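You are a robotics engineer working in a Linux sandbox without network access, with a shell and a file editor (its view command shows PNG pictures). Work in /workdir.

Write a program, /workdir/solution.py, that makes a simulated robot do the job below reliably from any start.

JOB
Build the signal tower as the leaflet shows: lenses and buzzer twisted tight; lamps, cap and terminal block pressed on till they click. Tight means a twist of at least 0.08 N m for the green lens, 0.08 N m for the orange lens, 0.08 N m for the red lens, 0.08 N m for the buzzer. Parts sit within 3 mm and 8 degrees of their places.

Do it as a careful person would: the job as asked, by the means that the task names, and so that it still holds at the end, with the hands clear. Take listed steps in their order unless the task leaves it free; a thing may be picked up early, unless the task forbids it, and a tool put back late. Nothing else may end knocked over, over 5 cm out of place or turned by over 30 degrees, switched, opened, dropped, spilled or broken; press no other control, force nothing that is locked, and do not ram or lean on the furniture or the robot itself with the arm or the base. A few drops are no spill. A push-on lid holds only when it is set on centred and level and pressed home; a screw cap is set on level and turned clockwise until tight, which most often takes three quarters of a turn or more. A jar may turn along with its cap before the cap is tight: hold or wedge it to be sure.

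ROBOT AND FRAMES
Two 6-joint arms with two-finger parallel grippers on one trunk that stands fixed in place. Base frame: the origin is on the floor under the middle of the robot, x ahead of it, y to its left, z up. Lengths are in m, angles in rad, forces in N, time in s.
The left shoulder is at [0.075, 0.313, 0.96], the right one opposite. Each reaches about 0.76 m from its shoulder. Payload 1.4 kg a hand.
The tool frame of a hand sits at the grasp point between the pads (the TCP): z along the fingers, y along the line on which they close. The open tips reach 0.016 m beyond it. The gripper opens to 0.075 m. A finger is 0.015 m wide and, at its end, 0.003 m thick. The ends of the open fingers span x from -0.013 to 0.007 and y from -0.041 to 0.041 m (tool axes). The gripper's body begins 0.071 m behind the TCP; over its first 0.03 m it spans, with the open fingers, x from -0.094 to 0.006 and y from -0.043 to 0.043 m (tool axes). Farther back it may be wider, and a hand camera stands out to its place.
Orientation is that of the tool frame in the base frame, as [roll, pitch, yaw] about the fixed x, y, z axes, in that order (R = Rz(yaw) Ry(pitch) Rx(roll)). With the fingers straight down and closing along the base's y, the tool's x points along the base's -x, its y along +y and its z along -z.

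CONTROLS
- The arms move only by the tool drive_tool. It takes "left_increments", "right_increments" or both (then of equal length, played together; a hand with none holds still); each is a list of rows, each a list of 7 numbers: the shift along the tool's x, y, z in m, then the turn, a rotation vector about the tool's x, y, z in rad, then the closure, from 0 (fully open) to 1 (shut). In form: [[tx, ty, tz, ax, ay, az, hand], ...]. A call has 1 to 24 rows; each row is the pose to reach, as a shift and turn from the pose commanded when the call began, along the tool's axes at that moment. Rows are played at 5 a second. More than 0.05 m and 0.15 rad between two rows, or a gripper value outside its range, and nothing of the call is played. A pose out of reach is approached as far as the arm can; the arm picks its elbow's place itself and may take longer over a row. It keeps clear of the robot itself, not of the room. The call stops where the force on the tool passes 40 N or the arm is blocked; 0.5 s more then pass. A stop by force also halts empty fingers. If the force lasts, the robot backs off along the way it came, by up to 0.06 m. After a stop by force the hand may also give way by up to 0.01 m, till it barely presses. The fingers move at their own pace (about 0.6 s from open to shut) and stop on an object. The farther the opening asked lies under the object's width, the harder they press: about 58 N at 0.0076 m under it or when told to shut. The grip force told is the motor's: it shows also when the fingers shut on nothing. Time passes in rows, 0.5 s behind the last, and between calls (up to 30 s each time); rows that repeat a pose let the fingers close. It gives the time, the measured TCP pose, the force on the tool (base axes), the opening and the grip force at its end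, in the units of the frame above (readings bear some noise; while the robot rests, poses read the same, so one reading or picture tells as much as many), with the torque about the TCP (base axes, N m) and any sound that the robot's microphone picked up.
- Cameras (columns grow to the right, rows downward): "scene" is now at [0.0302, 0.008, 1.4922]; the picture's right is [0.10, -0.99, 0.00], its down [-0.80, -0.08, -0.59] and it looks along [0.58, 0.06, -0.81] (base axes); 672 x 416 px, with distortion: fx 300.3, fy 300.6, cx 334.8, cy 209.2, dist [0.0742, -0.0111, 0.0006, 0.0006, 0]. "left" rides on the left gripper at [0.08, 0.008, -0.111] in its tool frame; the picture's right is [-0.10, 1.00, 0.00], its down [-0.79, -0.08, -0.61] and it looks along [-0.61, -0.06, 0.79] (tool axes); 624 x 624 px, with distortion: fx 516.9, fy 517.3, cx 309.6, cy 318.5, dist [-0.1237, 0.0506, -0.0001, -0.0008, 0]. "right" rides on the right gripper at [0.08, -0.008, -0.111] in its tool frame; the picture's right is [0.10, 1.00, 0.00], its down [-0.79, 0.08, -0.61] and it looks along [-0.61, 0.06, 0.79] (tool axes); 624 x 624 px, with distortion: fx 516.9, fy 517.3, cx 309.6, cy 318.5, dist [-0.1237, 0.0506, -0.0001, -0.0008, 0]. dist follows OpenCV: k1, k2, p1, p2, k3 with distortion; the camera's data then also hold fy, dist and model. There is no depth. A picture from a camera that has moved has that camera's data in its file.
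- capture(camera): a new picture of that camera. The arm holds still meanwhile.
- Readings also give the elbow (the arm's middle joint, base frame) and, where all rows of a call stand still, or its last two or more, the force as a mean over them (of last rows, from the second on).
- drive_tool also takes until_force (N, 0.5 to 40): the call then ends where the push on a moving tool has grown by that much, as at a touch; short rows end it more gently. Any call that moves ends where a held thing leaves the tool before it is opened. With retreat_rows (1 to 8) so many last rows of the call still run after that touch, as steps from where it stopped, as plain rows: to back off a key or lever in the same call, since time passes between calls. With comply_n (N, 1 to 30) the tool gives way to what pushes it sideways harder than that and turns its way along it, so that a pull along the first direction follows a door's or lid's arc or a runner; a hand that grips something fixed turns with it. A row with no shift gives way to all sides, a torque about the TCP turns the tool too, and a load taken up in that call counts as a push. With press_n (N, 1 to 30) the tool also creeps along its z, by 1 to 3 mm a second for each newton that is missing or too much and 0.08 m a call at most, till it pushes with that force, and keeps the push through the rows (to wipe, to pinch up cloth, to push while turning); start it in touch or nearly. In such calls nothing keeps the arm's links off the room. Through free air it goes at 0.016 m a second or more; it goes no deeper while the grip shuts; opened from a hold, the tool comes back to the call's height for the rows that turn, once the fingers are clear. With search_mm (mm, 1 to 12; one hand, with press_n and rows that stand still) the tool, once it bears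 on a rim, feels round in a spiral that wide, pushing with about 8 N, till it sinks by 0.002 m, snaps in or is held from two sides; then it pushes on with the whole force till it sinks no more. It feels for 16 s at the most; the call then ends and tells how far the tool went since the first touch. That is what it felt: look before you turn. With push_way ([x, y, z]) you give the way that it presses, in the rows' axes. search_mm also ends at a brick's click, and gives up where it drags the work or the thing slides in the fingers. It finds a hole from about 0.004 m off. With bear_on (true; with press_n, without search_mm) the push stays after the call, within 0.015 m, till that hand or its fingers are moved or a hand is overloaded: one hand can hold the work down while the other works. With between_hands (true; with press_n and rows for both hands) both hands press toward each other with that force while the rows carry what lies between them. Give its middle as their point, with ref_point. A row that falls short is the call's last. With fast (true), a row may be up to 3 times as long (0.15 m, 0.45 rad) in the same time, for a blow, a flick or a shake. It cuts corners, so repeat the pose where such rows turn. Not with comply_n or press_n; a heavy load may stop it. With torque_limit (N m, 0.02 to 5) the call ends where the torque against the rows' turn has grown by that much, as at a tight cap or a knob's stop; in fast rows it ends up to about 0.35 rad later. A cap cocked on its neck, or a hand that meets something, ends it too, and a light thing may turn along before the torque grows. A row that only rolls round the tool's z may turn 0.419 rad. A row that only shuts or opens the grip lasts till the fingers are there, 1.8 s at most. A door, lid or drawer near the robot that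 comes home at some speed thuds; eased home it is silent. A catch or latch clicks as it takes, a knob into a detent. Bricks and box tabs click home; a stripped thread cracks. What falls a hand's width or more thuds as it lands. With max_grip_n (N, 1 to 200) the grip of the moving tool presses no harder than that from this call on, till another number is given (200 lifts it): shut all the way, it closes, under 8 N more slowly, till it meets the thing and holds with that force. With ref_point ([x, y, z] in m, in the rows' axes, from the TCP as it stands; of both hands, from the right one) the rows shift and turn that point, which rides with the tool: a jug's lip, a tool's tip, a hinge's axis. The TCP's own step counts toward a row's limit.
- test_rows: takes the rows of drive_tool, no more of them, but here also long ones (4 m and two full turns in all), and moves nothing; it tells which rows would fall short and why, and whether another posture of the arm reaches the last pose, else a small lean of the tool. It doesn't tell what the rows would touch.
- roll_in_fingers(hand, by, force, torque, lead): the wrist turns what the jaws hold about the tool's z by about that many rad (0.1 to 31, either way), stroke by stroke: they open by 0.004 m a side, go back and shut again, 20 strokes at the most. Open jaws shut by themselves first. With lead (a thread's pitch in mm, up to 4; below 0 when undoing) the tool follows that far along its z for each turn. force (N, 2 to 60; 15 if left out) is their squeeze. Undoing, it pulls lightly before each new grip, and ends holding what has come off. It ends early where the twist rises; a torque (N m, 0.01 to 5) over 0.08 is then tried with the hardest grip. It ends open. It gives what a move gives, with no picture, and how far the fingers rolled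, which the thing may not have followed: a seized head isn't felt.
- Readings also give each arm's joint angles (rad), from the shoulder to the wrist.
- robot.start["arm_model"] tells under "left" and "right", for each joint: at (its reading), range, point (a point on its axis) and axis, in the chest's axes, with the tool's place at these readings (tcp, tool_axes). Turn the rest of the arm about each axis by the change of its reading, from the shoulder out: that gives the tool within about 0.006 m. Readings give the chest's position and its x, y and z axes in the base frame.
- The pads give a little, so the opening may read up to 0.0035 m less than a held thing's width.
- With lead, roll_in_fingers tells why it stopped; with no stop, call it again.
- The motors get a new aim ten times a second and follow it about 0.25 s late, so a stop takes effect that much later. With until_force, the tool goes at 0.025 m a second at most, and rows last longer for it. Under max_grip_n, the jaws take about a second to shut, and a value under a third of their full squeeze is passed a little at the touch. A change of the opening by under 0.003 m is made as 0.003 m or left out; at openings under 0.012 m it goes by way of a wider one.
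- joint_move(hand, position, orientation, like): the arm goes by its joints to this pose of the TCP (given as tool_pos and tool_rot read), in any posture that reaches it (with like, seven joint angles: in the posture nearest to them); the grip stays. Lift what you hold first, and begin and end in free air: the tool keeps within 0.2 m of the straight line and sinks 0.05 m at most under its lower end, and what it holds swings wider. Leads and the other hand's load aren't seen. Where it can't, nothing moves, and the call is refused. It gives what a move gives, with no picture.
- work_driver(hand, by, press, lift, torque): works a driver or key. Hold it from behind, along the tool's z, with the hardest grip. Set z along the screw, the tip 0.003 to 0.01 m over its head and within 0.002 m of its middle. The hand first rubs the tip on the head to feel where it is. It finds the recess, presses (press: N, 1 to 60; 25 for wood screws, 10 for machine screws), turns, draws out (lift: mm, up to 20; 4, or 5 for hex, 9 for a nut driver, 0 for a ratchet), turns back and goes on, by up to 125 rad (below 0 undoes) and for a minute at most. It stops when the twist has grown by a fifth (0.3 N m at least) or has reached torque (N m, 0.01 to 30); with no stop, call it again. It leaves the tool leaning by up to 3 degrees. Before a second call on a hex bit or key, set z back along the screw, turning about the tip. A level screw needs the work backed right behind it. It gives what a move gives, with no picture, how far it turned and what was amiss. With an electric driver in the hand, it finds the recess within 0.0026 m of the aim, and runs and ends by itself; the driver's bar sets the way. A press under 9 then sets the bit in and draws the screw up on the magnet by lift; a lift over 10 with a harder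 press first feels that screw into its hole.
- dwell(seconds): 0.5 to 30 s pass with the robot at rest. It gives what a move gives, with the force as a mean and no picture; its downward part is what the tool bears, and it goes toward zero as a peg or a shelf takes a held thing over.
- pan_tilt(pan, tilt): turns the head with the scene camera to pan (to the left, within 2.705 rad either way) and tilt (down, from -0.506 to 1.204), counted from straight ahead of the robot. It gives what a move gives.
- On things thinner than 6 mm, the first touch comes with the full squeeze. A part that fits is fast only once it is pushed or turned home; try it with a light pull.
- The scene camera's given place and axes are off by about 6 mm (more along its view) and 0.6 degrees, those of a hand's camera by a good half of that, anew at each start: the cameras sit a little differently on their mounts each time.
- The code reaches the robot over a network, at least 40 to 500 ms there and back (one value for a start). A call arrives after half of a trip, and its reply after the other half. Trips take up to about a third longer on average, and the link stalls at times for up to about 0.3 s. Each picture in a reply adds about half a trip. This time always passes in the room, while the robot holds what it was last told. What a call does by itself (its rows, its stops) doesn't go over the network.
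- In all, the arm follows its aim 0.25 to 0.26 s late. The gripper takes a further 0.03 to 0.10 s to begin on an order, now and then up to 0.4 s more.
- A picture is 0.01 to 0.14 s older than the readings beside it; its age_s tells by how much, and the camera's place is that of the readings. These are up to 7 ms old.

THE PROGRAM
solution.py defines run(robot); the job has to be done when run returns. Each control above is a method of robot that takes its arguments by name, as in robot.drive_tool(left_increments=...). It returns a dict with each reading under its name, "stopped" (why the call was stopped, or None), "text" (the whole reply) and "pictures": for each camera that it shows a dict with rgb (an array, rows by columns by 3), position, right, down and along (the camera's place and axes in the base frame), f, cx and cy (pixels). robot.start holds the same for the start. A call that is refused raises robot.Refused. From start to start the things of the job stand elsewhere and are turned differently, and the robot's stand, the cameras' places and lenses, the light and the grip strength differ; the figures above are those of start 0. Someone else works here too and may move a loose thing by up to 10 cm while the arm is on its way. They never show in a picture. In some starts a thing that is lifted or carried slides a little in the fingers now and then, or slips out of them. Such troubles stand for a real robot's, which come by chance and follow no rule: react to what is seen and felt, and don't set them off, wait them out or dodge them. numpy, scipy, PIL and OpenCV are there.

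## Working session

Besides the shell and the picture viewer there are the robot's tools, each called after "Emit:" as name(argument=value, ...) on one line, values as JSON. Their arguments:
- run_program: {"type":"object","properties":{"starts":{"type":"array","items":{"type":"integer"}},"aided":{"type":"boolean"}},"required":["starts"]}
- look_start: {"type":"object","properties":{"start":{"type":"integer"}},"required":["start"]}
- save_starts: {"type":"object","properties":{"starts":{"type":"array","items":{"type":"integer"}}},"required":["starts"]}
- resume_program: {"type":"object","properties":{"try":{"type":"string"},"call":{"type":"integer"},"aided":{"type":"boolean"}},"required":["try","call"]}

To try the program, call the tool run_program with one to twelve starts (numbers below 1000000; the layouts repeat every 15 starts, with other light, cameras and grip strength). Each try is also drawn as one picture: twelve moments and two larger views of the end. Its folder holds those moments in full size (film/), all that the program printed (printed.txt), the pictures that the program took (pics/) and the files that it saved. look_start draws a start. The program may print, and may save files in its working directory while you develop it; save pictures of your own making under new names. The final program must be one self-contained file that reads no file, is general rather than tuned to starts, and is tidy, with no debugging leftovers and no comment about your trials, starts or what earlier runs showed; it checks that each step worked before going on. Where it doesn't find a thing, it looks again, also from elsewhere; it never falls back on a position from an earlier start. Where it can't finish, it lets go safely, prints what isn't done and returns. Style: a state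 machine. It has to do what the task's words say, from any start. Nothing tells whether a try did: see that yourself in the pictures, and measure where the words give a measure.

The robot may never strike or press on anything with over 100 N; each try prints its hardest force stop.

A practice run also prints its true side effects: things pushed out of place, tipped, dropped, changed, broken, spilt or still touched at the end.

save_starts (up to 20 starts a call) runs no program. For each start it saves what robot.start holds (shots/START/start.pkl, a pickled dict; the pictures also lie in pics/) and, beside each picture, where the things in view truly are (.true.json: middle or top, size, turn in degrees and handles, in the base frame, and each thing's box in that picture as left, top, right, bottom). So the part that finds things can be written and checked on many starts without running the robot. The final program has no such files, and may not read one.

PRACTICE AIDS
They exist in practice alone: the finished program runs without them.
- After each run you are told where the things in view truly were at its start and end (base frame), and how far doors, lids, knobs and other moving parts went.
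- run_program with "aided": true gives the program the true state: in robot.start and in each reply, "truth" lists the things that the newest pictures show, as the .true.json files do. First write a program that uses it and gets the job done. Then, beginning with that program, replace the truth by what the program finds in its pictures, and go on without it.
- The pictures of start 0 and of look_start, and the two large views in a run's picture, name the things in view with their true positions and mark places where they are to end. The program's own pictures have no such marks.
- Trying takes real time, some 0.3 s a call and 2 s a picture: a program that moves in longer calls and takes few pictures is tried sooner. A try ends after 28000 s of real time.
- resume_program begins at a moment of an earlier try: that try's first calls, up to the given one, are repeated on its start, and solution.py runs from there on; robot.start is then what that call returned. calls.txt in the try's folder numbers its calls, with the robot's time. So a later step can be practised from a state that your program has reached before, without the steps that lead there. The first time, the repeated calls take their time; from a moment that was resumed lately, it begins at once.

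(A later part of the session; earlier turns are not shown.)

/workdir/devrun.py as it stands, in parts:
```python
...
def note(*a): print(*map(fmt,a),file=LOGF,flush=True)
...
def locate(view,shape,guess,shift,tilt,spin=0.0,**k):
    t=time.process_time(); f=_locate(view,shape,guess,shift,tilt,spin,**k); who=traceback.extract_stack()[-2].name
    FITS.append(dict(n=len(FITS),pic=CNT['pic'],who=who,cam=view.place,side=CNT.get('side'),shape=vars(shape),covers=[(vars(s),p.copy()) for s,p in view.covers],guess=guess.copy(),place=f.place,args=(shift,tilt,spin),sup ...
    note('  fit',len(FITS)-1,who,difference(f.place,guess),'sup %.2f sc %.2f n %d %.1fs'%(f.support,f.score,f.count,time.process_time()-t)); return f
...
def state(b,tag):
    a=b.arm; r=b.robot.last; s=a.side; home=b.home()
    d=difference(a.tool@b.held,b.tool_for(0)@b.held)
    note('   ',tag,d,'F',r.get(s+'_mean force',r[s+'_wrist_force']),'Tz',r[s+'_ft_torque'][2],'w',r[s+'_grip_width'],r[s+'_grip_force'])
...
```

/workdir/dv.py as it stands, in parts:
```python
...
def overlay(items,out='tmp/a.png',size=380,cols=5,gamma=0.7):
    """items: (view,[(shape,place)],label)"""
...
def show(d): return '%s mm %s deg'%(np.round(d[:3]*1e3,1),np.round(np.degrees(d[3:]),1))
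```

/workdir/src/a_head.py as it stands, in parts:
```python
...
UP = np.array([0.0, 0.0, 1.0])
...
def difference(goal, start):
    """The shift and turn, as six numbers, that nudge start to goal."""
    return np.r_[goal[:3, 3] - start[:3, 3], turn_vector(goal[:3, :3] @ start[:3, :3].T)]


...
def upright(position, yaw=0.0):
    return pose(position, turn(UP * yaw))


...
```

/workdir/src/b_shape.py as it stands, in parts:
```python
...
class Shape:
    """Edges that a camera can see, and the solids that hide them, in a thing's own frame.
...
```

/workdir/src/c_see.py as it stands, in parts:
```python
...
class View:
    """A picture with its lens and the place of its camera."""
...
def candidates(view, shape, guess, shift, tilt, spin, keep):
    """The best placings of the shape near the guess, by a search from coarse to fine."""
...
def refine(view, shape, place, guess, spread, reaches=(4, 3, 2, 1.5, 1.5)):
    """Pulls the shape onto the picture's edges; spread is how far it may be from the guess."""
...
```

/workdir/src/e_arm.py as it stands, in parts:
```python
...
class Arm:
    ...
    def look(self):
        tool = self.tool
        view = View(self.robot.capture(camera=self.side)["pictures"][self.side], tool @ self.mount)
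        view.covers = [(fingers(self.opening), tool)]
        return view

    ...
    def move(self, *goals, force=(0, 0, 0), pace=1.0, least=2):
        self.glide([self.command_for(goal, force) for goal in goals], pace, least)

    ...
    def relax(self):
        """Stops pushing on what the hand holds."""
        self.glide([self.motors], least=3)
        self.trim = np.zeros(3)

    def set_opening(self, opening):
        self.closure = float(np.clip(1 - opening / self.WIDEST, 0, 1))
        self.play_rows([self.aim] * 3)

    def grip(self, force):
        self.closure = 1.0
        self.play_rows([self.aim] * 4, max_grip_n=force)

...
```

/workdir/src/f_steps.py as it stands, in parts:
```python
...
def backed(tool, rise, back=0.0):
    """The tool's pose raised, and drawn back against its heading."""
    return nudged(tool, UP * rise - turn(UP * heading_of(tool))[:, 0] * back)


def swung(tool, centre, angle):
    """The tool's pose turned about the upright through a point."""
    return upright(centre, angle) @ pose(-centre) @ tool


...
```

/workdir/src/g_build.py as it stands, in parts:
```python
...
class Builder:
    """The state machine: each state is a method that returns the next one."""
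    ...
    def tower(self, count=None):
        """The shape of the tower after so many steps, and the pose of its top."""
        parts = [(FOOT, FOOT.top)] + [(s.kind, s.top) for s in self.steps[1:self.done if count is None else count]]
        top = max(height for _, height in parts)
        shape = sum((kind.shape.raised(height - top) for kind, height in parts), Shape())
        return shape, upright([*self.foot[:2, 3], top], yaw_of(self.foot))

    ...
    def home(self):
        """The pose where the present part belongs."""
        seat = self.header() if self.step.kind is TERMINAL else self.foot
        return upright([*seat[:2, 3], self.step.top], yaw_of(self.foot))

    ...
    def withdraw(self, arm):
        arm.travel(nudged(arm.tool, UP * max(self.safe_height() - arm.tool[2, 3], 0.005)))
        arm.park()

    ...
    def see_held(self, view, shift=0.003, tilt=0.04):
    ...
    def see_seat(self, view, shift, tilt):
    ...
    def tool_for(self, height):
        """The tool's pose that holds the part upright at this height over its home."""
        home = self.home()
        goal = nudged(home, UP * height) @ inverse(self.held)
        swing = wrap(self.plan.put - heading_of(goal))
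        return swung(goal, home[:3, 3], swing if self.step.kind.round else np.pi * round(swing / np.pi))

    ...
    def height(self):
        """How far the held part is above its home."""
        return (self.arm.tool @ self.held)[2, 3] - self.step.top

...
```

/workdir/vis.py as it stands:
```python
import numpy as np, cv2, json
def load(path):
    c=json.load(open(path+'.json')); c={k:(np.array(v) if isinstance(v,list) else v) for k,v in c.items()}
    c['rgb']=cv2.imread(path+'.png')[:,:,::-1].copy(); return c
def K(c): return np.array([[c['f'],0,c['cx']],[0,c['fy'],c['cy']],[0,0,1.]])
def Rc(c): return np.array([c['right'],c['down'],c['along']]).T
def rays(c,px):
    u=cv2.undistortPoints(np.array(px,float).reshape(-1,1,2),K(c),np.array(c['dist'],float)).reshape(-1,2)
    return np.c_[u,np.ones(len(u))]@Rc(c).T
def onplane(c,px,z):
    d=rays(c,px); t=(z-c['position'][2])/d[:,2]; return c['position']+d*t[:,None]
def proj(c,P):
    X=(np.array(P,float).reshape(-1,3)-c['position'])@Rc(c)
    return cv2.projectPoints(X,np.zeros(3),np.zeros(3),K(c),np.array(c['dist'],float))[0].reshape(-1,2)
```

```bash
cd /workdir && cat src/c_see.py src/c_survey.py; cat dv.py mk.py; cat runs/009_start0/printed.txt | tail -20; tail -12 runs/009_start0/calls.txt | cut -c1-200
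```

```text
# ---------------------------------------------------------------- fitting shapes to pictures

class View:
    """A picture with its lens and the place of its camera."""
    BINS = 12

    def __init__(self, picture, place=None):
        if place is None:
            axes = np.column_stack([picture[name] for name in ("right", "down", "along")])
            place = pose(picture["position"], Rotation.from_matrix(axes).as_matrix())
        self.place = place
        self.focal = np.array([picture["f"], picture.get("fy", picture["f"])])
        self.centre = np.array([picture["cx"], picture["cy"]])
        self.distortion = np.array(picture.get("dist", np.zeros(5)), float)
        self.rgb = np.asarray(picture["rgb"])
        self.image = cv2.GaussianBlur(self.rgb.astype(np.float32), (0, 0), 0.8)
        self.covers = []      # (shape, pose) of things that may hide what is looked for
        self._edge_maps = {}

    @property
    def eye(self):
        return self.place[:3, 3]

    def project(self, points):
        local = (np.asarray(points) - self.eye) @ self.place[:3, :3]
        x, y = np.moveaxis(np.clip(local[..., :2] / np.maximum(local[..., 2:], 1e-3), -2, 2), -1, 0)
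        k1, k2, p1, p2, k3 = self.distortion
        r2 = x * x + y * y
        gain = 1 + r2 * (k1 + r2 * (k2 + r2 * k3))
        return np.stack([x * gain + 2 * p1 * x * y + p2 * (r2 + 2 * x * x),
                         y * gain + 2 * p2 * x * y + p1 * (r2 + 2 * y * y)], -1) * self.focal + self.centre

    def inside(self, pixels, border=4):
        size = np.array(self.rgb.shape[1::-1])
        return ((pixels >= border) & (pixels <= size - 1 - border)).all(-1)

    def covered(self, points):
        hidden = np.zeros(len(points), bool)
        for shape, place in self.covers:
            back = inverse(place)
            hidden |= shape.hides(carry(back, points), carry(back, self.eye), 0.7 * MM)
        return hidden

    def sample(self, pixels, image=None):
        pixels = np.atleast_2d(pixels).astype(np.float32)
        grid = pixels if pixels.ndim == 3 else pixels[None]
        values = cv2.remap(self.image if image is None else image, grid[..., 0], grid[..., 1],
                           cv2.INTER_LINEAR, borderMode=cv2.BORDER_REPLICATE)
        return values if pixels.ndim == 3 else values[0]

    def outline(self, shape, place, spacing):
        """The shape's visible edge points (own frame), their pixels, normals and weights."""
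        points, along, weights = shape.edges(carry(inverse(place), self.eye), spacing)
        world = carry(place, points)
        pixels = self.project(world)
        tangent = unit(self.project(carry(place, points + 1e-4 * along)) - pixels)
        seen = self.inside(pixels) & ~self.covered(world)
        return points[seen], pixels[seen], (tangent[:, ::-1] * [1, -1])[seen], weights[seen]

    def edge_maps(self, cell):
        """Edge strength for each direction, on a grid of cells this many pixels wide."""
        if cell not in self._edge_maps:
            image = self.image
            for _ in range(int(np.log2(cell)) - 1):
                image = cv2.pyrDown(image)
            gx = cv2.Sobel(image, cv2.CV_32F, 1, 0, scale=1 / 8)
            gy = cv2.Sobel(image, cv2.CV_32F, 0, 1, scale=1 / 8)
            xx, xy, yy = (cv2.GaussianBlur(np.einsum("ijk,ijk->ij", a, b), (0, 0), 0.8)
                          for a, b in ((gx, gx), (gx, gy), (gy, gy)))
            maps = []
            for angle in np.arange(self.BINS) * np.pi / self.BINS:
                c, s = float(np.cos(angle)), float(np.sin(angle))
                across = c * c * xx + 2 * c * s * xy + s * s * yy
                strength = saturate(np.sqrt(np.maximum(across - 8 * (xx + yy - across), 0)))
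                maps.append(cv2.pyrDown(strength))
            self._edge_maps[cell] = np.array(maps)
        return self._edge_maps[cell]

    def nearest_edges(self, pixels, normals, reach):
        """Along each normal: how far off the likeliest edge lies, and how strong it is."""
        steps = np.arange(-reach - 1, reach + 1.01, 0.5)
        line = pixels[:, None] + steps[:, None] * normals[:, None]
        side = (normals[:, ::-1] * [1, -1])[:, None]
        profile = sum(self.sample(line + k * side) for k in (-1.5, 0, 1.5)) / 3
        slope = np.linalg.norm(profile[:, 2:] - profile[:, :-2], axis=2)
        inner, steps = slope[:, 1:-1], steps[2:-2]
        peak = (inner >= slope[:, 2:]) & (inner > slope[:, :-2])
        merit = peak * saturate(inner) * np.exp(-0.5 * (steps / (0.8 * reach)) ** 2)
        best, row = merit.argmax(1), np.arange(len(pixels))
        a, b, c = (slope[row, best + k] for k in range(3))
        offset = steps[best] + np.clip(0.25 * (a - c) / np.minimum(a - 2 * b + c, -1e-6), -0.5, 0.5)
        return offset, b * (merit.max(1) > 0)


def saturate(slope):
    return slope / (slope + 8.0)


@dataclass
class Fit:
    place: np.ndarray
    score: float       # mean edge strength under the outline
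    support: float     # share of the outline that lies on an edge
    count: int


def sight_axes(view, point):
    """Unit vectors across (level), up and along the line of sight to a point."""
    along = unit(point - view.eye)
    across = unit(np.cross(along, UP))
    return across, np.cross(across, along), along


def sweep(view, shape, place, cell, steps, counts):
    """Scores a grid of placings round this one; gives the best shift for each of the others.

    The grid's axes are: across the picture, along the line of sight, two tilts and the spin.
    """
    origin = place[:3, 3]
    across, up, along = sight_axes(view, origin)
    metres = np.linalg.norm(origin - view.eye) / view.focal[0]
    points, _, normals, weights = view.outline(shape, place, (6 + 1.5 * cell) * metres)
    if len(points) < 10:
        return []
    bins = np.round(np.arctan2(normals[:, 1], normals[:, 0]) / np.pi * view.BINS).astype(int) % view.BINS
    grid = np.array(list(itertools.product(*(range(-n, n + 1) for n in counts[1:])))) * steps[1:]
    origins = origin + grid[:, :1] * along
    axes = turn(grid[:, 1:] @ np.array([across, np.cross(UP, across), place[:3, 2]])) @ place[:3, :3]
    pixels = view.project(points @ axes.transpose(0, 2, 1) + origins[:, None])
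    radius = counts[0]
    width = 2 * radius + 1
    maps = np.pad(view.edge_maps(cell), ((0, 0), (width, width), (width, width)))
    windows = sliding_window_view(maps, (width, width), axis=(1, 2))
    cells = np.clip(np.round(pixels / cell).astype(int) + width - radius, 0, np.array(windows.shape[2:0:-1]) - 1)
    shares = (weights / weights.sum()).astype(np.float32)
    scores = np.array([shares @ windows[bins, c[:, 1], c[:, 0]].reshape(len(c), -1) for c in cells])
    offsets = cell * (np.array(np.divmod(scores.argmax(1), width))[::-1].T - radius)
    slopes = (view.project(origin + MM * np.array([across, up])) - view.project(origin)) / MM
    origins = origins + offsets @ np.linalg.inv(slopes) @ np.array([across, up])
    return [(score, pose(*placing)) for score, *placing in zip(scores.max(1), origins, axes)]


def candidates(view, shape, guess, shift, tilt, spin, keep):
    """The best placings of the shape near the guess, by a search from coarse to fine."""
    distance = np.linalg.norm(guess[:3, 3] - view.eye)
    pixels = view.project(carry(guess, shape.edges(carry(inverse(guess), view.eye), 5 * MM)[0]))
    size = np.linalg.norm(pixels - pixels.mean(0), axis=1).max()
    per_pixel = np.array([distance / view.focal[0], 1.5 * distance / size, 2 / size, 2 / size, 1.5 / size])
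    extents = np.array([shift, shift, tilt, tilt, spin])
    cell = 2
    while cell < size / 20 and shift > 6 * cell * per_pixel[0]:
        cell *= 2
    counts = np.ceil(extents / (cell * per_pixel) - 0.3).astype(int)
    beam = [guess]
    while cell >= 2:
        found = [item for place in beam for item in sweep(view, shape, place, cell, cell * per_pixel, counts)]
        apart = 1.6 * cell * np.repeat(per_pixel[1:3], 3) * [0.5, 0.5, 0.5, 1, 1, 1]
        beam = []
        for _, place in sorted(found, key=lambda item: -item[0])[:10 * keep * cell]:
            if len(beam) < keep * cell // 2 and all(
                    np.linalg.norm(difference(place, other) / apart) > 1 for other in beam):
                beam.append(place)
        counts = np.minimum(counts, 1) * [3, 1, 1, 1, 1]
        cell //= 2
    return beam


def refine(view, shape, place, guess, spread, reaches=(4, 3, 2, 1.5, 1.5)):
    """Pulls the shape onto the picture's edges; spread is how far it may be from the guess."""
    spacing = 4 * np.linalg.norm(place[:3, 3] - view.eye) / view.focal[0]
    for reach in reaches:
        points, pixels, normals, weights = view.outline(shape, place, spacing)
        if len(points) < 20:
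            return Fit(place, 0.0, 0.0, len(points))
        offsets, slopes = view.nearest_edges(pixels, normals, reach)
        world = carry(place, points)
        pull = np.stack([((view.project(world + 1e-5 * axis) - pixels) * normals).sum(1) / 1e-5
                         for axis in np.eye(3)], 1)
        rates = np.hstack([pull, np.cross(world - place[:3, 3], pull)])
        own = np.kron(np.eye(2), place[:3, :3].T)
        prior = own.T @ np.diag(1 / np.square(spread)) @ own
        step = np.zeros(6)
        for _ in range(4):
            trust = weights * saturate(slopes) / (1 + ((rates @ step - offsets) / (0.3 * reach)) ** 2)
            step = np.linalg.solve(rates.T @ (trust[:, None] * rates) + prior,
                                   rates.T @ (trust * offsets) + prior @ difference(guess, place))
        place = nudged(place, step[:3], step[3:])
    close = np.exp(-0.5 * ((rates @ step - offsets) / 0.8) ** 2)
    return Fit(place, float(np.average(saturate(slopes) * close, weights=weights)),
               float(np.average((slopes > 2.5) & (close > 0.5), weights=weights)), len(points))


def locate(view, shape, guess, shift, tilt, spin=0.0, keep=4):
    """The best fit of the shape within about this shift, tilt and spin of the guess."""
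    spread = np.array([shift / 2] * 3 + [tilt / 2 + 1e-4] * 2 + [spin / 2 + 1e-4])
    starts = [guess] + candidates(view, shape, guess, shift, tilt, spin, keep)
    fits = [refine(view, shape, start, guess, spread) for start in starts]
    most = max(fit.count for fit in fits)
    return max(fits, key=lambda fit: fit.score * min(1.0, fit.count / (0.85 * most + 1)))


# ---------------------------------------------------------------- the parts, and the survey from the head

@dataclass(frozen=True, eq=False)
class Kind:
    name: str
    shape: Shape
    top: float         # height of its top where it waits
    spots: tuple       # circles inside it, as (tint, radius, depth) in millimetres
    width: float       # across the fingers
    round: bool = True


FOOT = Kind("foot", POST, 0.791, (("pale", 10, 0), ("dark", 24, 30)), 0.056)
SOCKET = Kind("header", HEADER, 0.762, (("green", 5, 2), ("green", 7, 8)), 0.036, False)
TERMINAL = Kind("terminal block", BLOCK, 0.778, (("green", 5, 2), ("green", 6, 14)), 0.034, False)
JOINT = Kind("joint ring", RING, 0.772, (("line", 26, 2),), 0.056)
SOUNDER = Kind("buzzer", BUZZER, 0.792, (("plain", 18, 0), ("grey", 20, 30)), 0.056)
LID = Kind("cap", CAP, 0.774, (("pale", 10, 0), ("pale", 22, 2)), 0.056)
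COLOURS = ("green", "orange", "red")
LAMPS = {c: Kind(c + " lamp", LAMP, 0.797, ((c, 9, 2), (c, 9, 32)), 0.026) for c in COLOURS}
LENSES = {c: Kind(c + " lens", LENS, 0.803, ((c, 20, 2), (c, 24, 38)), 0.056) for c in COLOURS}
BOARD_TOP = 0.76
HEADER_AT = np.array([50.4, -35.0, -29.0]) * MM      # in the foot's frame


def ramp(values, none, full):
    return np.clip((values - none) / (full - none), 0, 1)


def tints(colours):
    """How well white-balanced colours agree with each tint, from 0 to 1."""
    r, g, b = np.moveaxis(colours + 0.02, -1, 0)
    light = (r + g + b) / 3
    plain = ramp(np.abs(r - b) / light + np.abs(g - b) / light, 0.55, 0.25)
    yellowness = (g - b) / np.maximum(r - b, 0.02)
    return {"green": ramp((g - np.maximum(r, b)) / g, 0.04, 0.22),
            "red": ramp((r - g) / r, 0.2, 0.4) * ramp(yellowness, 0.32, 0.2),
            "orange": ramp((r - b) / r, 0.45, 0.62) * ramp(yellowness, 0.2, 0.32) * ramp(r - g, 0.1, 0.2),
            "wood": ramp((r - b) / r, 0.2, 0.3) * ramp(yellowness, 0.3, 0.45) * ramp(light, 0.5, 0.7),
            "dark": plain * ramp(light, 0.6, 0.35),
            "plain": plain * ramp(light, 0.4, 0.6),
            "grey": plain * ramp(light, 0.15, 0.3) * ramp(light, 0.9, 0.65),
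            "pale": plain * ramp(light, 0.7, 1.15)}


class Survey:
    """Finds the parts in a picture from the head, by their colours and then their outlines."""
    ZOOM = 3
    STEP = 0.005
    GRID = np.stack(np.meshgrid(np.arange(0.24, 0.77, STEP), np.arange(-0.56, 0.72, STEP), [0.0],
                                indexing="ij"), -1)[:, :, 0]

    def __init__(self, picture):
        rgb = cv2.resize(np.asarray(picture["rgb"]), None, fx=self.ZOOM, fy=self.ZOOM, interpolation=cv2.INTER_CUBIC)
        self.view = View({**picture, "rgb": rgb})
        self.view.focal *= self.ZOOM
        self.view.centre = (self.view.centre + 0.5) * self.ZOOM - 0.5
        table = self.view.sample(self.view.project(self.GRID[15:-15, 40:-40] + UP * 0.75)).reshape(-1, 3)
        strength = np.ptp(table, axis=1) / (table.max(1) + 1)
        colours = self.view.image / np.median(table[strength <= np.median(strength)], axis=0)
        self.tints = {name: values.astype(np.float32) for name, values in tints(colours).items()}
        light = colours[..., 0]
        around = cv2.morphologyEx(light, cv2.MORPH_CLOSE, np.ones((6 * self.ZOOM + 1,) * 2, np.uint8))
        self.tints["line"] = ramp(light / (around + 0.02), 0.9, 0.5)

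    def share(self, tint, radius, height):
        """For each grid point: how much of a level circle round it shows the tint."""
        layer = self.view.sample(self.view.project(self.GRID + UP * height), self.tints[tint])
        circle = ramp(np.abs(np.hypot(*np.mgrid[-11:12, -11:12]) - radius / self.STEP), 1.0, 0.0)
        return cv2.filter2D(layer, -1, circle / circle.sum())

    def spot(self, kind, allowed):
        """Likely places of the kind among the allowed grid points, as (merit, pose), best first."""
        likeness = allowed * np.prod([self.share(tint, radius * MM, kind.top - depth * MM)
                                      for tint, radius, depth in kind.spots], axis=0).clip(0) ** (1 / len(kind.spots))
        if kind not in (FOOT, SOCKET):
            likeness *= 0.4 + 0.6 * ramp(self.share("wood", 0.045, BOARD_TOP), 0.05, 0.3)
        left, found = likeness.copy(), []
        while left.max() > 0.12 and len(found) < 60:
            point = self.GRID.reshape(-1, 3)[left.argmax()]
            left[self.distance_to(point) < 0.02] = 0
            score, place = 0.4, pose(point + UP * kind.top)
            if kind.width > 0.05:
                score, place = max(sweep(self.view, kind.shape, place, 4, np.zeros(5), [4, 0, 0, 0, 0]),
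                                   key=lambda item: item[0], default=(0.0, place))
                ray = place[:3, 3] - self.view.eye
                place[:3, 3] = self.view.eye + ray * (kind.top - self.view.eye[2]) / ray[2]
            found.append((score * likeness.flat[self.distance_to(place[:3, 3]).argmin()], place))
        chosen = []
        for merit, place in sorted(found, key=lambda item: -item[0]):
            if merit > 0.03 and all(np.linalg.norm((place - other)[:2, 3]) > 0.035 for _, other in chosen):
                chosen.append((merit, place))
        return chosen

    def rule_out(self, shape, place):
        """Wipes a thing that is accounted for from the picture."""
        points = shape.edges(carry(inverse(place), self.view.eye), 3 * MM)[0]
        hull = cv2.convexHull(self.view.project(carry(place, points)).astype(np.int32))
        for values in self.tints.values():
            cv2.fillPoly(values, [hull], 0)
            cv2.polylines(values, [hull], True, 0, 3 * self.ZOOM)

    def distance_to(self, point):
        return np.linalg.norm(self.GRID[..., :2] - point[:2], axis=-1)
"""dev helpers around the sources"""
import os
os.environ["OPENBLAS_NUM_THREADS"]="1"
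import glob,pickle,json,sys,time
for _f in sorted(glob.glob('/workdir/src/*.py')): exec(compile(open(_f).read(),_f,'exec'))
np.set_printoptions(precision=2,suppress=True,linewidth=170)
from vis import load
def overlay(items,out='tmp/a.png',size=380,cols=5,gamma=0.7):
    """items: (view,[(shape,place)],label)"""
    ims=[]
    for v,things,label in items:
        px=[v.outline(s,p,1.5*MM)[1] for s,p in things]; allp=np.vstack(px+[v.project(things[0][1][:3,3])[None]])
        im=(255*(v.rgb[:,:,::-1]/255.)**gamma).astype('u1'); c=(allp.min(0)+allp.max(0))/2; h=np.ptp(allp,axis=0).max()/2+15; k=size/2/h
        if v.rgb.shape[0]==v.rgb.shape[1]: k=-k
        M=np.array([[k,0,size/2-k*c[0]],[0,k,size/2-k*c[1]]]); im=cv2.warpAffine(im,M,(size,size),flags=cv2.INTER_CUBIC)
        for p,col in zip(px,[(255,255,0),(255,0,255),(0,255,255)]*3):
            for q in p@M[:,:2].T+M[:,2]: cv2.circle(im,(int(q[0]*16),int(q[1]*16)),13,col,-1,cv2.LINE_AA,4)
        cv2.putText(im,label,(3,14),0,0.45,(0,0,0),3); cv2.putText(im,label,(3,14),0,0.45,(255,255,255),1); ims.append(im)
    while len(ims)%cols and len(ims)>cols: ims.append(ims[0]*0)
    cv2.imwrite(out,np.vstack([np.hstack(ims[i:i+cols]) for i in range(0,len(ims),cols)]))
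def show(d): return '%s mm %s deg'%(np.round(d[:3]*1e3,1),np.round(np.degrees(d[3:]),1))
import sys,glob
# mk.py file... : solution.py = src + given dev files
open('solution.py','w').write('\n'.join(open(f).read() for f in sorted(glob.glob('src/*.py'))+sys.argv[1:]))
terminal block: the right arm stopped: stopped in row 5 (right hand): the arm was blocked; the commanded pose is now the measured one
67 113.7 s drive_tool
68 114.9 s drive_tool
69 116.1 s drive_tool
70 116.2 s capture
71 118.3 s drive_tool
72 120.1 s drive_tool
73 120.2 s capture
74 122.3 s drive_tool
75 123.9 s drive_tool
76 125.5 s drive_tool
77 127.1 s drive_tool
78 129.2 s drive_tool
```

View /workdir/start0/pics/000_scene.png

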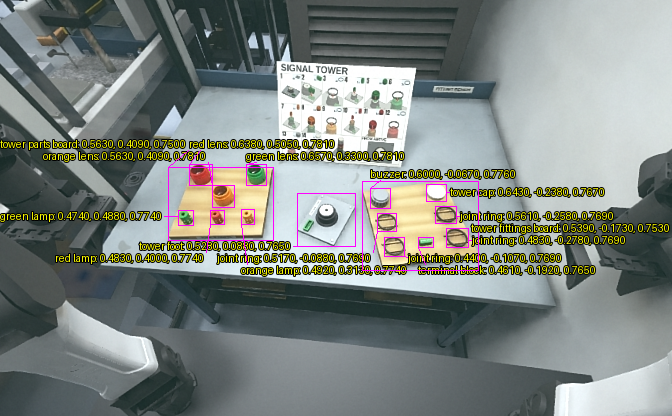

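```bash
cd /workdir && cat > exp.py <<'EOF'
def seat(self):
    step,arm=self.step,self.arm
    def see(tag):
        v=arm.look()
        try: self.see_held(v,0.005); self.see_seat(v,0.003,0.03)
        except Setback as e: note('   lost',e)
        state(self,tag+' seen')
    state(self,'hover')
    for h in (step.meets-0.004,0.0):
        arm.move(self.tool_for(h),pace=0.3,least=5); state(self,'down')
    see('down')
    try:
      if step.way=='press':
        for F in(4,8,12,16,20,25,30):
            arm.heard=''; arm.move(self.tool_for(self.height()),force=-UP*F,least=4); state(self,'F%d'%F)
            if 'heard' in arm.heard: break
        see('pressed'); arm.move(self.tool_for(self.height()),least=5); state(self,'unloaded'); see('unloaded')
      if step.way=='twist':
        for F in(4,8):
            arm.move(self.tool_for(self.height()),force=-UP*F,least=4); state(self,'F%d'%F)
        see('pushed')
        for k in range(9):
            g=self.tool_for(self.height()); c=self.home()[:3,3]
            if k:
                arm.relax(); arm.set_opening(0.068); arm.move(*[swung(g,c,a) for a in np.linspace(-0.4,0.4,5)]); arm.grip(8); state(self,'regrip')
            arm.move(*[swung(g,c,a) for a in np.linspace(0.4 if k else 0,-0.4,7)],force=-UP*(3 if k<2 else 0),pace=0.7); 
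            note('    stroke',difference(arm.tool,swung(g,c,-0.4))); state(self,'stroke')
            see('twist')
            if abs(arm.twist)>0.25: break
        arm.relax()
    except Setback as e: note('   setback',e)
    arm.set_opening(step.kind.width+0.02); arm.move(backed(arm.tool,0.03),pace=0.5)
    v=arm.look(); v.covers.append(self.tower()) if step.way!='twist' else None; fit=locate(v,step.kind.shape,self.home(),0.008,0.05,0 if step.kind.round else 0.05)
    self.withdraw(arm); self.waiting[step.kind]=[p for p in self.waiting[step.kind] if p is not self.part]; self.done+=1
    return self.choose if self.done<7 else None
Builder.seat=seat
EOF
python3 mk.py devrun.py exp.py
```

```text
(no output)
```

Emit:
run_program(starts=[0])

```text
start 0: the program ran to its end; ended at 71 s after 36 calls; force stops 0; side effects: none; picture: runs/010_start0/film.png
truly, at the start (base frame, m): tower foot middle [0.528, 0.088, 0.765], turned 159.0 degrees; joint ring middle [0.44, -0.107, 0.769], turned -76.0 degrees; joint ring middle [0.483, -0.278, 0.769], turned -76.0 degrees; joint ring middle [0.517, -0.088, 0.769], turned -76.0 degrees; joint ring middle [0.561, -0.258, 0.769], turned -76.0 degrees; green lamp middle [0.474, 0.488, 0.774], turned -84.0 degrees; green lens middle [0.657, 0.33, 0.781], turned -84.0 degrees; orange lamp middle [0.492, 0.313, 0.774], turned -84.0 degrees; orange lens middle [0.563, 0.409, 0.781], turned -84.0 degrees; red lamp middle [0.483, 0.4, 0.774], turned -84.0 degrees; red lens middle [0.638, 0.505, 0.781], turned -84.0 degrees; buzzer middle [0.6, -0.067, 0.776], turned -76.0 degrees; tower cap middle [0.643, -0.238, 0.767], turned -76.0 degrees; terminal block middle [0.461, -0.192, 0.765], turned -76.0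 degrees; tower fittings board middle [0.539, -0.173, 0.753], turned -76.0 degrees; tower parts board middle [0.563, 0.409, 0.75], turned -84.0 degrees
truly, at the end (base frame, m): tower foot middle [0.528, 0.088, 0.765], turned 159.0 degrees; joint ring middle [0.44, -0.107, 0.769], turned -76.0 degrees; joint ring middle [0.483, -0.278, 0.769], turned -76.0 degrees; joint ring middle [0.517, -0.088, 0.769], turned -76.0 degrees; joint ring middle [0.561, -0.258, 0.769], turned -76.0 degrees; green lamp middle [0.474, 0.488, 0.774], turned -84.0 degrees; green lens middle [0.657, 0.33, 0.781], turned -84.0 degrees; orange lamp middle [0.492, 0.313, 0.774], turned -84.0 degrees; orange lens middle [0.563, 0.409, 0.781], turned -84.0 degrees; red lamp middle [0.483, 0.4, 0.774], turned -84.0 degrees; red lens middle [0.638, 0.505, 0.781], turned -84.0 degrees; buzzer middle [0.6, -0.067, 0.776], turned -76.0 degrees; tower cap middle [0.643, -0.238, 0.767], turned -76.0 degrees; terminal block middle [0.461, -0.192, 0.765], turned -76.0 degrees; tower fittings board middle [0.539, -0.173, 0.753], turned -76.0 degrees; tower parts board middle [0.563, 0.409, 0.75], turned -84.0 degrees
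terminal block: it isn't where it was
```

```bash
cd /workdir && cat runs/010_start0/dev.txt | cut -c1-200; ls runs/010_start0/pics; cat vis.py
```

```text
## start 0 terminal block call 0
## survey 0 terminal block call 4
## calibrate 0 terminal block call 6
  fit 0 find_fingers [-3.6 -0.9 0.8|0.1 0.1 -0.1] sup 0.95 sc 0.82 n 236 0.2s
  fit 1 see_tower [-5.3 -1.3 0.5|-1.4 -0.5 0.0] sup 0.96 sc 0.77 n 333 0.4s
  fit 2 see_tower [-0.2 -0.1 0.0|0.3 0.2 -0.0] sup 0.94 sc 0.74 n 382 0.3s
  fit 3 see_tower [0.4 -0.4 0.3|-0.5 -0.1 0.0] sup 0.94 sc 0.74 n 390 0.3s
  fit 4 see_tower [0.5 0.4 0.3|-0.0 0.1 0.0] sup 0.92 sc 0.73 n 420 0.3s
  fit 5 find_fingers [1.8 4.0 -3.2|-0.3 0.0 -0.2] sup 0.94 sc 0.81 n 224 0.3s
  fit 6 see_tower [-0.1 -1.2 -1.3|0.4 0.0 0.0] sup 0.97 sc 0.77 n 301 0.4s
  fit 7 see_tower [0.5 -0.3 1.4|0.7 -0.1 -0.0] sup 0.92 sc 0.70 n 377 0.4s
  fit 8 see_tower [-0.3 -1.1 -0.0|-0.4 -0.0 -0.0] sup 0.98 sc 0.73 n 387 0.4s
  fit 9 see_tower [-0.1 1.4 1.0|-0.0 -0.1 0.0] sup 0.96 sc 0.74 n 382 0.2s
## choose 0 terminal block call 30
  plan right 0.6 0.262 0.792
## approach 0 terminal block call 30
  fit 10 see_part [9.8 -9.4 -7.8|-0.9 3.3 12.8] sup 0.64 sc 0.48 n 123 0.2s
  fit 11 see_part [-15.1 4.6 -1.5|-0.4 -0.9 2.6] sup 0.45 sc 0.35 n 121 0.2s
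## recover 0 terminal block call 36
left off [0.2, 0.3, -0.7, 1.2, 1.4, 0.5] gain [-0.2, 0.3, 0.0, -0.4, 0.1, 0.3] play 0.0017
right off [0.5, -0.9, 0.9, -0.6, 1.1, 1.3] gain [-0.1, 0.4, -1.5, -0.3, -0.1, 1.0] play 0.00155
000_left.json
000_left.png
000_right.json
000_right.png
000_scene.json
000_scene.png
007_scene.json
007_scene.png
011_left.json
011_left.png
012_left.json
012_left.png
015_left.json
015_left.png
017_left.json
017_left.png
020_left.json
020_left.png
026_right.json
026_right.png
027_right.json
027_right.png
030_right.json
030_right.png
032_right.json
032_right.png
035_right.json
035_right.png
041_right.json
041_right.png
045_right.json
045_right.png
import numpy as np, cv2, json
def load(path):
    c=json.load(open(path+'.json')); c={k:(np.array(v) if isinstance(v,list) else v) for k,v in c.items()}
    c['rgb']=cv2.imread(path+'.png')[:,:,::-1].copy(); return c
def K(c): return np.array([[c['f'],0,c['cx']],[0,c['fy'],c['cy']],[0,0,1.]])
def Rc(c): return np.array([c['right'],c['down'],c['along']]).T
def rays(c,px):
    u=cv2.undistortPoints(np.array(px,float).reshape(-1,1,2),K(c),np.array(c['dist'],float)).reshape(-1,2)
    return np.c_[u,np.ones(len(u))]@Rc(c).T
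def onplane(c,px,z):
    d=rays(c,px); t=(z-c['position'][2])/d[:,2]; return c['position']+d*t[:,None]
def proj(c,P):
    X=(np.array(P,float).reshape(-1,3)-c['position'])@Rc(c)
    return cv2.projectPoints(X,np.zeros(3),np.zeros(3),K(c),np.array(c['dist'],float))[0].reshape(-1,2)
```

```bash
cd /workdir && cat > fv.py <<'EOF'
"""fv.py run fit... : overlays; also helpers"""
from dv import *
def getfit(run,n):
    run=glob.glob(f'runs/{run}*')[0] if not run.startswith('runs') else run
    F=pickle.load(open(run+'/fits.pkl','rb'))[n]
    pics=[p[:-4] for p in sorted(glob.glob(run+'/pics/*.png'),key=lambda p:int(os.path.basename(p).split('_')[0])) if not os.path.basename(p).startswith('000')]
    v=View(load(pics[F['pic']-1]),F['cam']); v.covers=[(Shape(**s),p) for s,p in F['covers']]
    return v,Shape(**F['shape']),F
if __name__=='__main__':
    items=[]
    for n in sys.argv[2:]:
        v,s,F=getfit(sys.argv[1],int(n)); items.append((v,[(s,F['place'])],'%s %s %.2f'%(n,F['who'],F['support'])))
    overlay(items,size=int(os.environ.get('S',380)),cols=int(os.environ.get('C',4)))
EOF
python3 fv.py 010 10 11 && python3 - <<'EOF'
import cv2,numpy as np
a=[cv2.imread(f'/workdir/runs/010_start0/pics/{n}_right.png')[::-1,::-1] for n in ('041','045')]
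b=cv2.imread('/workdir/tmp/a.png'); b=cv2.copyMakeBorder(b,0,0,0,1248-b.shape[1],0)
cv2.imwrite('/workdir/tmp/a.png',np.vstack([np.hstack(a),b]))
EOF
```

```text
(no output)
```

View /workdir/tmp/a.png

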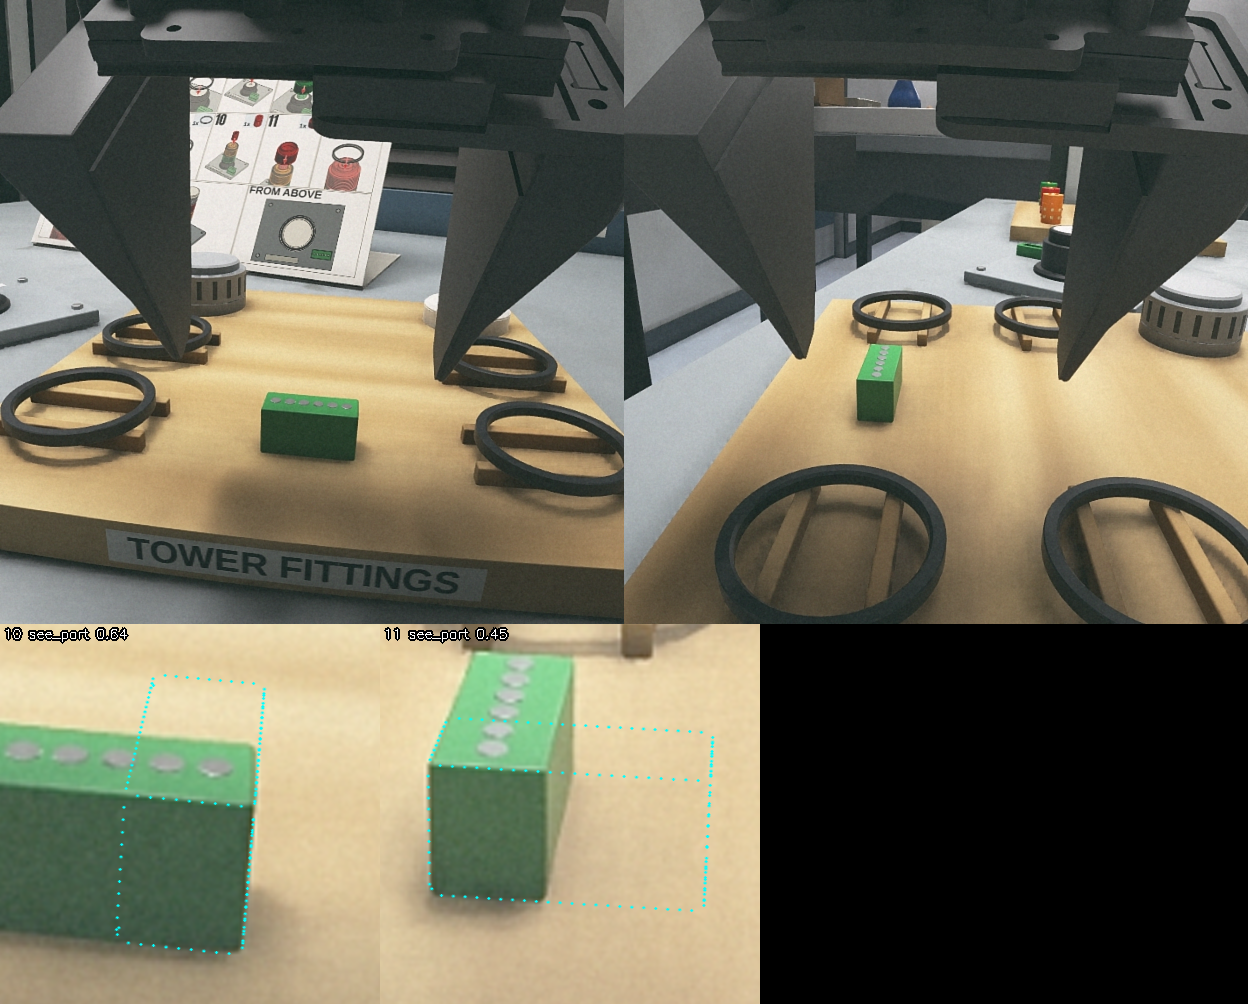

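```bash
cd /workdir && python3 - <<'EOF'
import re
p='src/c_see.py'; s=open(p).read()
s=s.replace('''    starts = [guess] + candidates(view, shape, guess, shift, tilt, spin, keep)
    fits = [refine(view, shape, start, guess, spread) for start in starts]
''','''    sectors = max(1, int(np.ceil(spin / 0.27)))
    starts = [guess]
    for angle in spin * (2 * np.arange(sectors) + 1 - sectors) / sectors:
        starts += candidates(view, shape, guess @ upright((0, 0, 0), angle), shift, tilt, spin / sectors, keep)
    fits = [refine(view, shape, start, guess, spread) for start in starts]
''')
open(p,'w').write(s)
EOF
cat > t14.py <<'EOF'
from fv import *
for run,n in (('010',10),('009',10)):
    v,s,F=getfit(run,n); t=time.time(); f=locate(v,s,F['guess'],*F['args']); print(show(difference(f.place,F['guess'])),f.support,f.score,time.time()-t)
EOF
python3 t14.py; python3 mk.py devrun.py exp.py
```

```text
[-8.7 -3.1 -3.4] mm [ -1.1   0.3 -75.7] deg 0.9937500000000001 0.8178003824240155 0.780860424041748
[-7.2 -2.7 -3. ] mm [ -0.1   1.4 103.2] deg 0.9943135662063364 0.8171186121733508 0.8015453815460205
```

Emit:
run_program(starts=[0])

```text
start 0: the program ran to its end; ended at 22 s after 12 calls; force stops 0; side effects: none; picture: runs/011_start0/film.png
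truly, at the start (base frame, m): tower foot middle [0.528, 0.088, 0.765], turned 159.0 degrees; joint ring middle [0.44, -0.107, 0.769], turned -76.0 degrees; joint ring middle [0.483, -0.278, 0.769], turned -76.0 degrees; joint ring middle [0.517, -0.088, 0.769], turned -76.0 degrees; joint ring middle [0.561, -0.258, 0.769], turned -76.0 degrees; green lamp middle [0.474, 0.488, 0.774], turned -84.0 degrees; green lens middle [0.657, 0.33, 0.781], turned -84.0 degrees; orange lamp middle [0.492, 0.313, 0.774], turned -84.0 degrees; orange lens middle [0.563, 0.409, 0.781], turned -84.0 degrees; red lamp middle [0.483, 0.4, 0.774], turned -84.0 degrees; red lens middle [0.638, 0.505, 0.781], turned -84.0 degrees; buzzer middle [0.6, -0.067, 0.776], turned -76.0 degrees; tower cap middle [0.643, -0.238, 0.767], turned -76.0 degrees; terminal block middle [0.461, -0.192, 0.765], turned -76.0 degrees; tower fittings board middle [0.539, -0.173, 0.753], turned -76.0 degrees; tower parts board middle [0.563, 0.409, 0.75], turned -84.0 degrees
truly, at the end (base frame, m): tower foot middle [0.462, 0.047, 0.765], turned 157.0 degrees; joint ring middle [0.44, -0.107, 0.769], turned -76.0 degrees; joint ring middle [0.483, -0.278, 0.769], turned -76.0 degrees; joint ring middle [0.517, -0.088, 0.769], turned -76.0 degrees; joint ring middle [0.561, -0.258, 0.769], turned -76.0 degrees; orange lamp middle [0.492, 0.313, 0.774], turned -84.0 degrees; buzzer middle [0.6, -0.067, 0.776], turned -76.0 degrees; tower cap middle [0.643, -0.238, 0.767], turned -76.0 degrees; terminal block middle [0.461, -0.192, 0.765], turned -76.0 degrees; tower fittings board middle [0.539, -0.173, 0.753], turned -76.0 degrees; tower parts board middle [0.563, 0.409, 0.75], turned -84.0 degrees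; signal tower leaflet middle [0.861, 0.069, 0.873], turned -91.0 degrees
terminal block: the tower isn't where it was
```

```bash
cd /workdir && python3 - <<'EOF'
import json,glob
for k in (0,5):
    t=json.load(open(glob.glob(f'shots/{k}/pics/*scene.true.json')[0]))
    t=t if isinstance(t,list) else t.get('things',t)
    for x in t[:20]:
        if k==0 or 'foot' in str(x): print(x)
EOF
python3 - <<'EOF'
import json,glob
for k in range(15):
    t=json.load(open(glob.glob(f'/workdir/shots/{k}/pics/*scene.true.json')[0]))
    t=t if isinstance(t,list) else t.get('things',t)
    print(k,[(x['name'][6:10],x.get('middle')[:2],[v for kk,v in x.items() if 'turn' in kk]) for x in t if 'foot' in x['name'] or 'board' in x['name']])
EOF
```

```text
{'name': 'tower foot', 'centre': [0.528, 0.088, 0.765], 'size': [0.15, 0.12, 0.051], 'yaw': 159.0, 'tilt': 0, 'foot_top_z': [0.74, 0.791], 'box': [297, 193, 355, 246]}
{'name': 'joint ring', 'centre': [0.44, -0.107, 0.769], 'size': [0.056, 0.056, 0.005], 'yaw': -76.0, 'tilt': 0, 'foot_top_z': [0.767, 0.772], 'box': [384, 237, 404, 256]}
{'name': 'joint ring', 'centre': [0.483, -0.278, 0.769], 'size': [0.056, 0.056, 0.005], 'yaw': -76.0, 'tilt': 0, 'foot_top_z': [0.767, 0.772], 'box': [446, 228, 468, 247]}
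{'name': 'joint ring', 'centre': [0.517, -0.088, 0.769], 'size': [0.056, 0.056, 0.005], 'yaw': -76.0, 'tilt': 0, 'foot_top_z': [0.767, 0.772], 'box': [377, 213, 396, 231]}
{'name': 'joint ring', 'centre': [0.561, -0.258, 0.769], 'size': [0.056, 0.056, 0.005], 'yaw': -76.0, 'tilt': 0, 'foot_top_z': [0.767, 0.772], 'box': [435, 206, 456, 223]}
{'name': 'green lamp', 'centre': [0.474, 0.488, 0.774], 'size': [0.026, 0.026, 0.046], 'yaw': -84.0, 'tilt': 0, 'foot_top_z': [0.751, 0.797], 'box': [178, 210, 193, 225]}
{'name': 'green lens', 'centre': [0.657, 0.33, 0.781], 'size': [0.056, 0.056, 0.043], 'yaw': -84.0, 'tilt': 0, 'foot_top_z': [0.76, 0.803], 'box': [246, 164, 266, 185]}
{'name': 'orange lamp', 'centre': [0.492, 0.313, 0.774], 'size': [0.026, 0.026, 0.046], 'yaw': -84.0, 'tilt': 0, 'foot_top_z': [0.751, 0.797], 'box': [241, 209, 254, 224]}
{'name': 'orange lens', 'centre': [0.563, 0.409, 0.781], 'size': [0.056, 0.056, 0.043], 'yaw': -84.0, 'tilt': 0, 'foot_top_z': [0.76, 0.803], 'box': [212, 185, 234, 207]}
{'name': 'red lamp', 'centre': [0.483, 0.4, 0.774], 'size': [0.026, 0.026, 0.046], 'yaw': -84.0, 'tilt': 0, 'foot_top_z': [0.751, 0.797], 'box': [210, 210, 224, 224]}
{'name': 'red lens', 'centre': [0.638, 0.505, 0.781], 'size': [0.056, 0.056, 0.043], 'yaw': -84.0, 'tilt': 0, 'foot_top_z': [0.76, 0.803], 'box': [189, 164, 212, 185]}
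{'name': 'buzzer', 'centre': [0.6, -0.067, 0.776], 'size': [0.056, 0.056, 0.032], 'yaw': -76.0, 'tilt': 0, 'foot_top_z': [0.76, 0.792], 'box': [370, 188, 390, 208]}
{'name': 'tower cap', 'centre': [0.643, -0.238, 0.767], 'size': [0.056, 0.056, 0.014], 'yaw': -76.0, 'tilt': 0, 'foot_top_z': [0.76, 0.774], 'box': [426, 184, 446, 201]}
{'name': 'terminal block', 'centre': [0.461, -0.192, 0.765], 'size': [0.034, 0.014, 0.026], 'yaw': -76.0, 'tilt': 0, 'foot_top_z': [0.752, 0.778], 'box': [418, 237, 433, 247]}
{'name': 'tower fittings board', 'centre': [0.539, -0.173, 0.753], 'size': [0.26, 0.26, 0.027], 'yaw': -76.0, 'tilt': 0, 'foot_top_z': [0.74, 0.767], 'box': [362, 181, 478, 270]}
{'name': 'tower parts board', 'centre': [0.563, 0.409, 0.75], 'size': [0.26, 0.26, 0.02], 'yaw': -84.0, 'tilt': 0, 'foot_top_z': [0.74, 0.76], 'box': [168, 167, 273, 240]}
{'name': 'tower foot', 'centre': [0.502, 0.197, 0.765], 'size': [0.15, 0.12, 0.051], 'yaw': 89.0, 'tilt': 0, 'foot_top_z': [0.74, 0.791], 'box': [268, 198, 317, 232]}
{'name': 'joint ring', 'centre': [0.355, 0.052, 0.769], 'size': [0.056, 0.056, 0.005], 'yaw': -99.0, 'tilt': 0, 'foot_top_z': [0.767, 0.772], 'box': [321, 245, 339, 263]}
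{'name': 'joint ring', 'centre': [0.327, -0.122, 0.769], 'size': [0.056, 0.056, 0.005], 'yaw': -99.0, 'tilt': 0, 'foot_top_z': [0.767, 0.772], 'box': [379, 259, 398, 278]}
{'name': 'joint ring', 'centre': [0.434, 0.039, 0.769], 'size': [0.056, 0.056, 0.005], 'yaw': -99.0, 'tilt': 0, 'foot_top_z': [0.767, 0.772], 'box': [328, 224, 346, 240]}
{'name': 'joint ring', 'centre': [0.406, -0.134, 0.769], 'size': [0.056, 0.056, 0.005], 'yaw': -99.0, 'tilt': 0, 'foot_top_z': [0.767, 0.772], 'box': [382, 236, 401, 253]}
{'name': 'green lamp', 'centre': [0.418, 0.546, 0.774], 'size': [0.026, 0.026, 0.046], 'yaw': -89.0, 'tilt': 0, 'foot_top_z': [0.751, 0.797], 'box': [170, 216, 180, 229]}
{'name': 'green lens', 'centre': [0.585, 0.371, 0.781], 'size': [0.056, 0.056, 0.043], 'yaw': -89.0, 'tilt': 0, 'foot_top_z': [0.76, 0.803], 'box': [245, 185, 255, 196]}
{'name': 'orange lamp', 'centre': [0.42, 0.37, 0.774], 'size': [0.026, 0.026, 0.046], 'yaw': -89.0, 'tilt': 0, 'foot_top_z': [0.751, 0.797], 'box': [227, 220, 239, 233]}
{'name': 'orange lens', 'centre': [0.499, 0.458, 0.781], 'size': [0.056, 0.056, 0.043], 'yaw': -89.0, 'tilt': 0, 'foot_top_z': [0.76, 0.803]}
{'name': 'red lamp', 'centre': [0.419, 0.458, 0.774], 'size': [0.026, 0.026, 0.046], 'yaw': -89.0, 'tilt': 0, 'foot_top_z': [0.751, 0.797], 'box': [200, 218, 212, 231]}
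{'name': 'red lens', 'centre': [0.583, 0.547, 0.781], 'size': [0.056, 0.056, 0.043], 'yaw': -89.0, 'tilt': 0, 'foot_top_z': [0.76, 0.803], 'box': [188, 173, 205, 193]}
{'name': 'buzzer', 'centre': [0.518, 0.026, 0.776], 'size': [0.056, 0.056, 0.032], 'yaw': -99.0, 'tilt': 0, 'foot_top_z': [0.76, 0.792], 'box': [335, 201, 352, 219]}
{'name': 'tower cap', 'centre': [0.49, -0.148, 0.767], 'size': [0.056, 0.056, 0.014], 'yaw': -99.0, 'tilt': 0, 'foot_top_z': [0.76, 0.774], 'box': [386, 214, 404, 230]}
{'name': 'terminal block', 'centre': [0.341, -0.035, 0.765], 'size': [0.034, 0.014, 0.026], 'yaw': -99.0, 'tilt': 0, 'foot_top_z': [0.752, 0.778], 'box': [353, 256, 365, 266]}
{'name': 'tower parts board', 'centre': [0.499, 0.458, 0.75], 'size': [0.26, 0.26, 0.02], 'yaw': -89.0, 'tilt': 0, 'foot_top_z': [0.74, 0.76], 'box': [160, 177, 253, 248]}
{'name': 'tower fittings board', 'centre': [0.42, -0.048, 0.753], 'size': [0.26, 0.26, 0.027], 'yaw': -99.0, 'tilt': 0, 'foot_top_z': [0.74, 0.767], 'box': [313, 200, 410, 291]}Traceback (most recent call last):
  File "<stdin>", line 5, in <module>
TypeError: 'NoneType' object is not subscriptable
```

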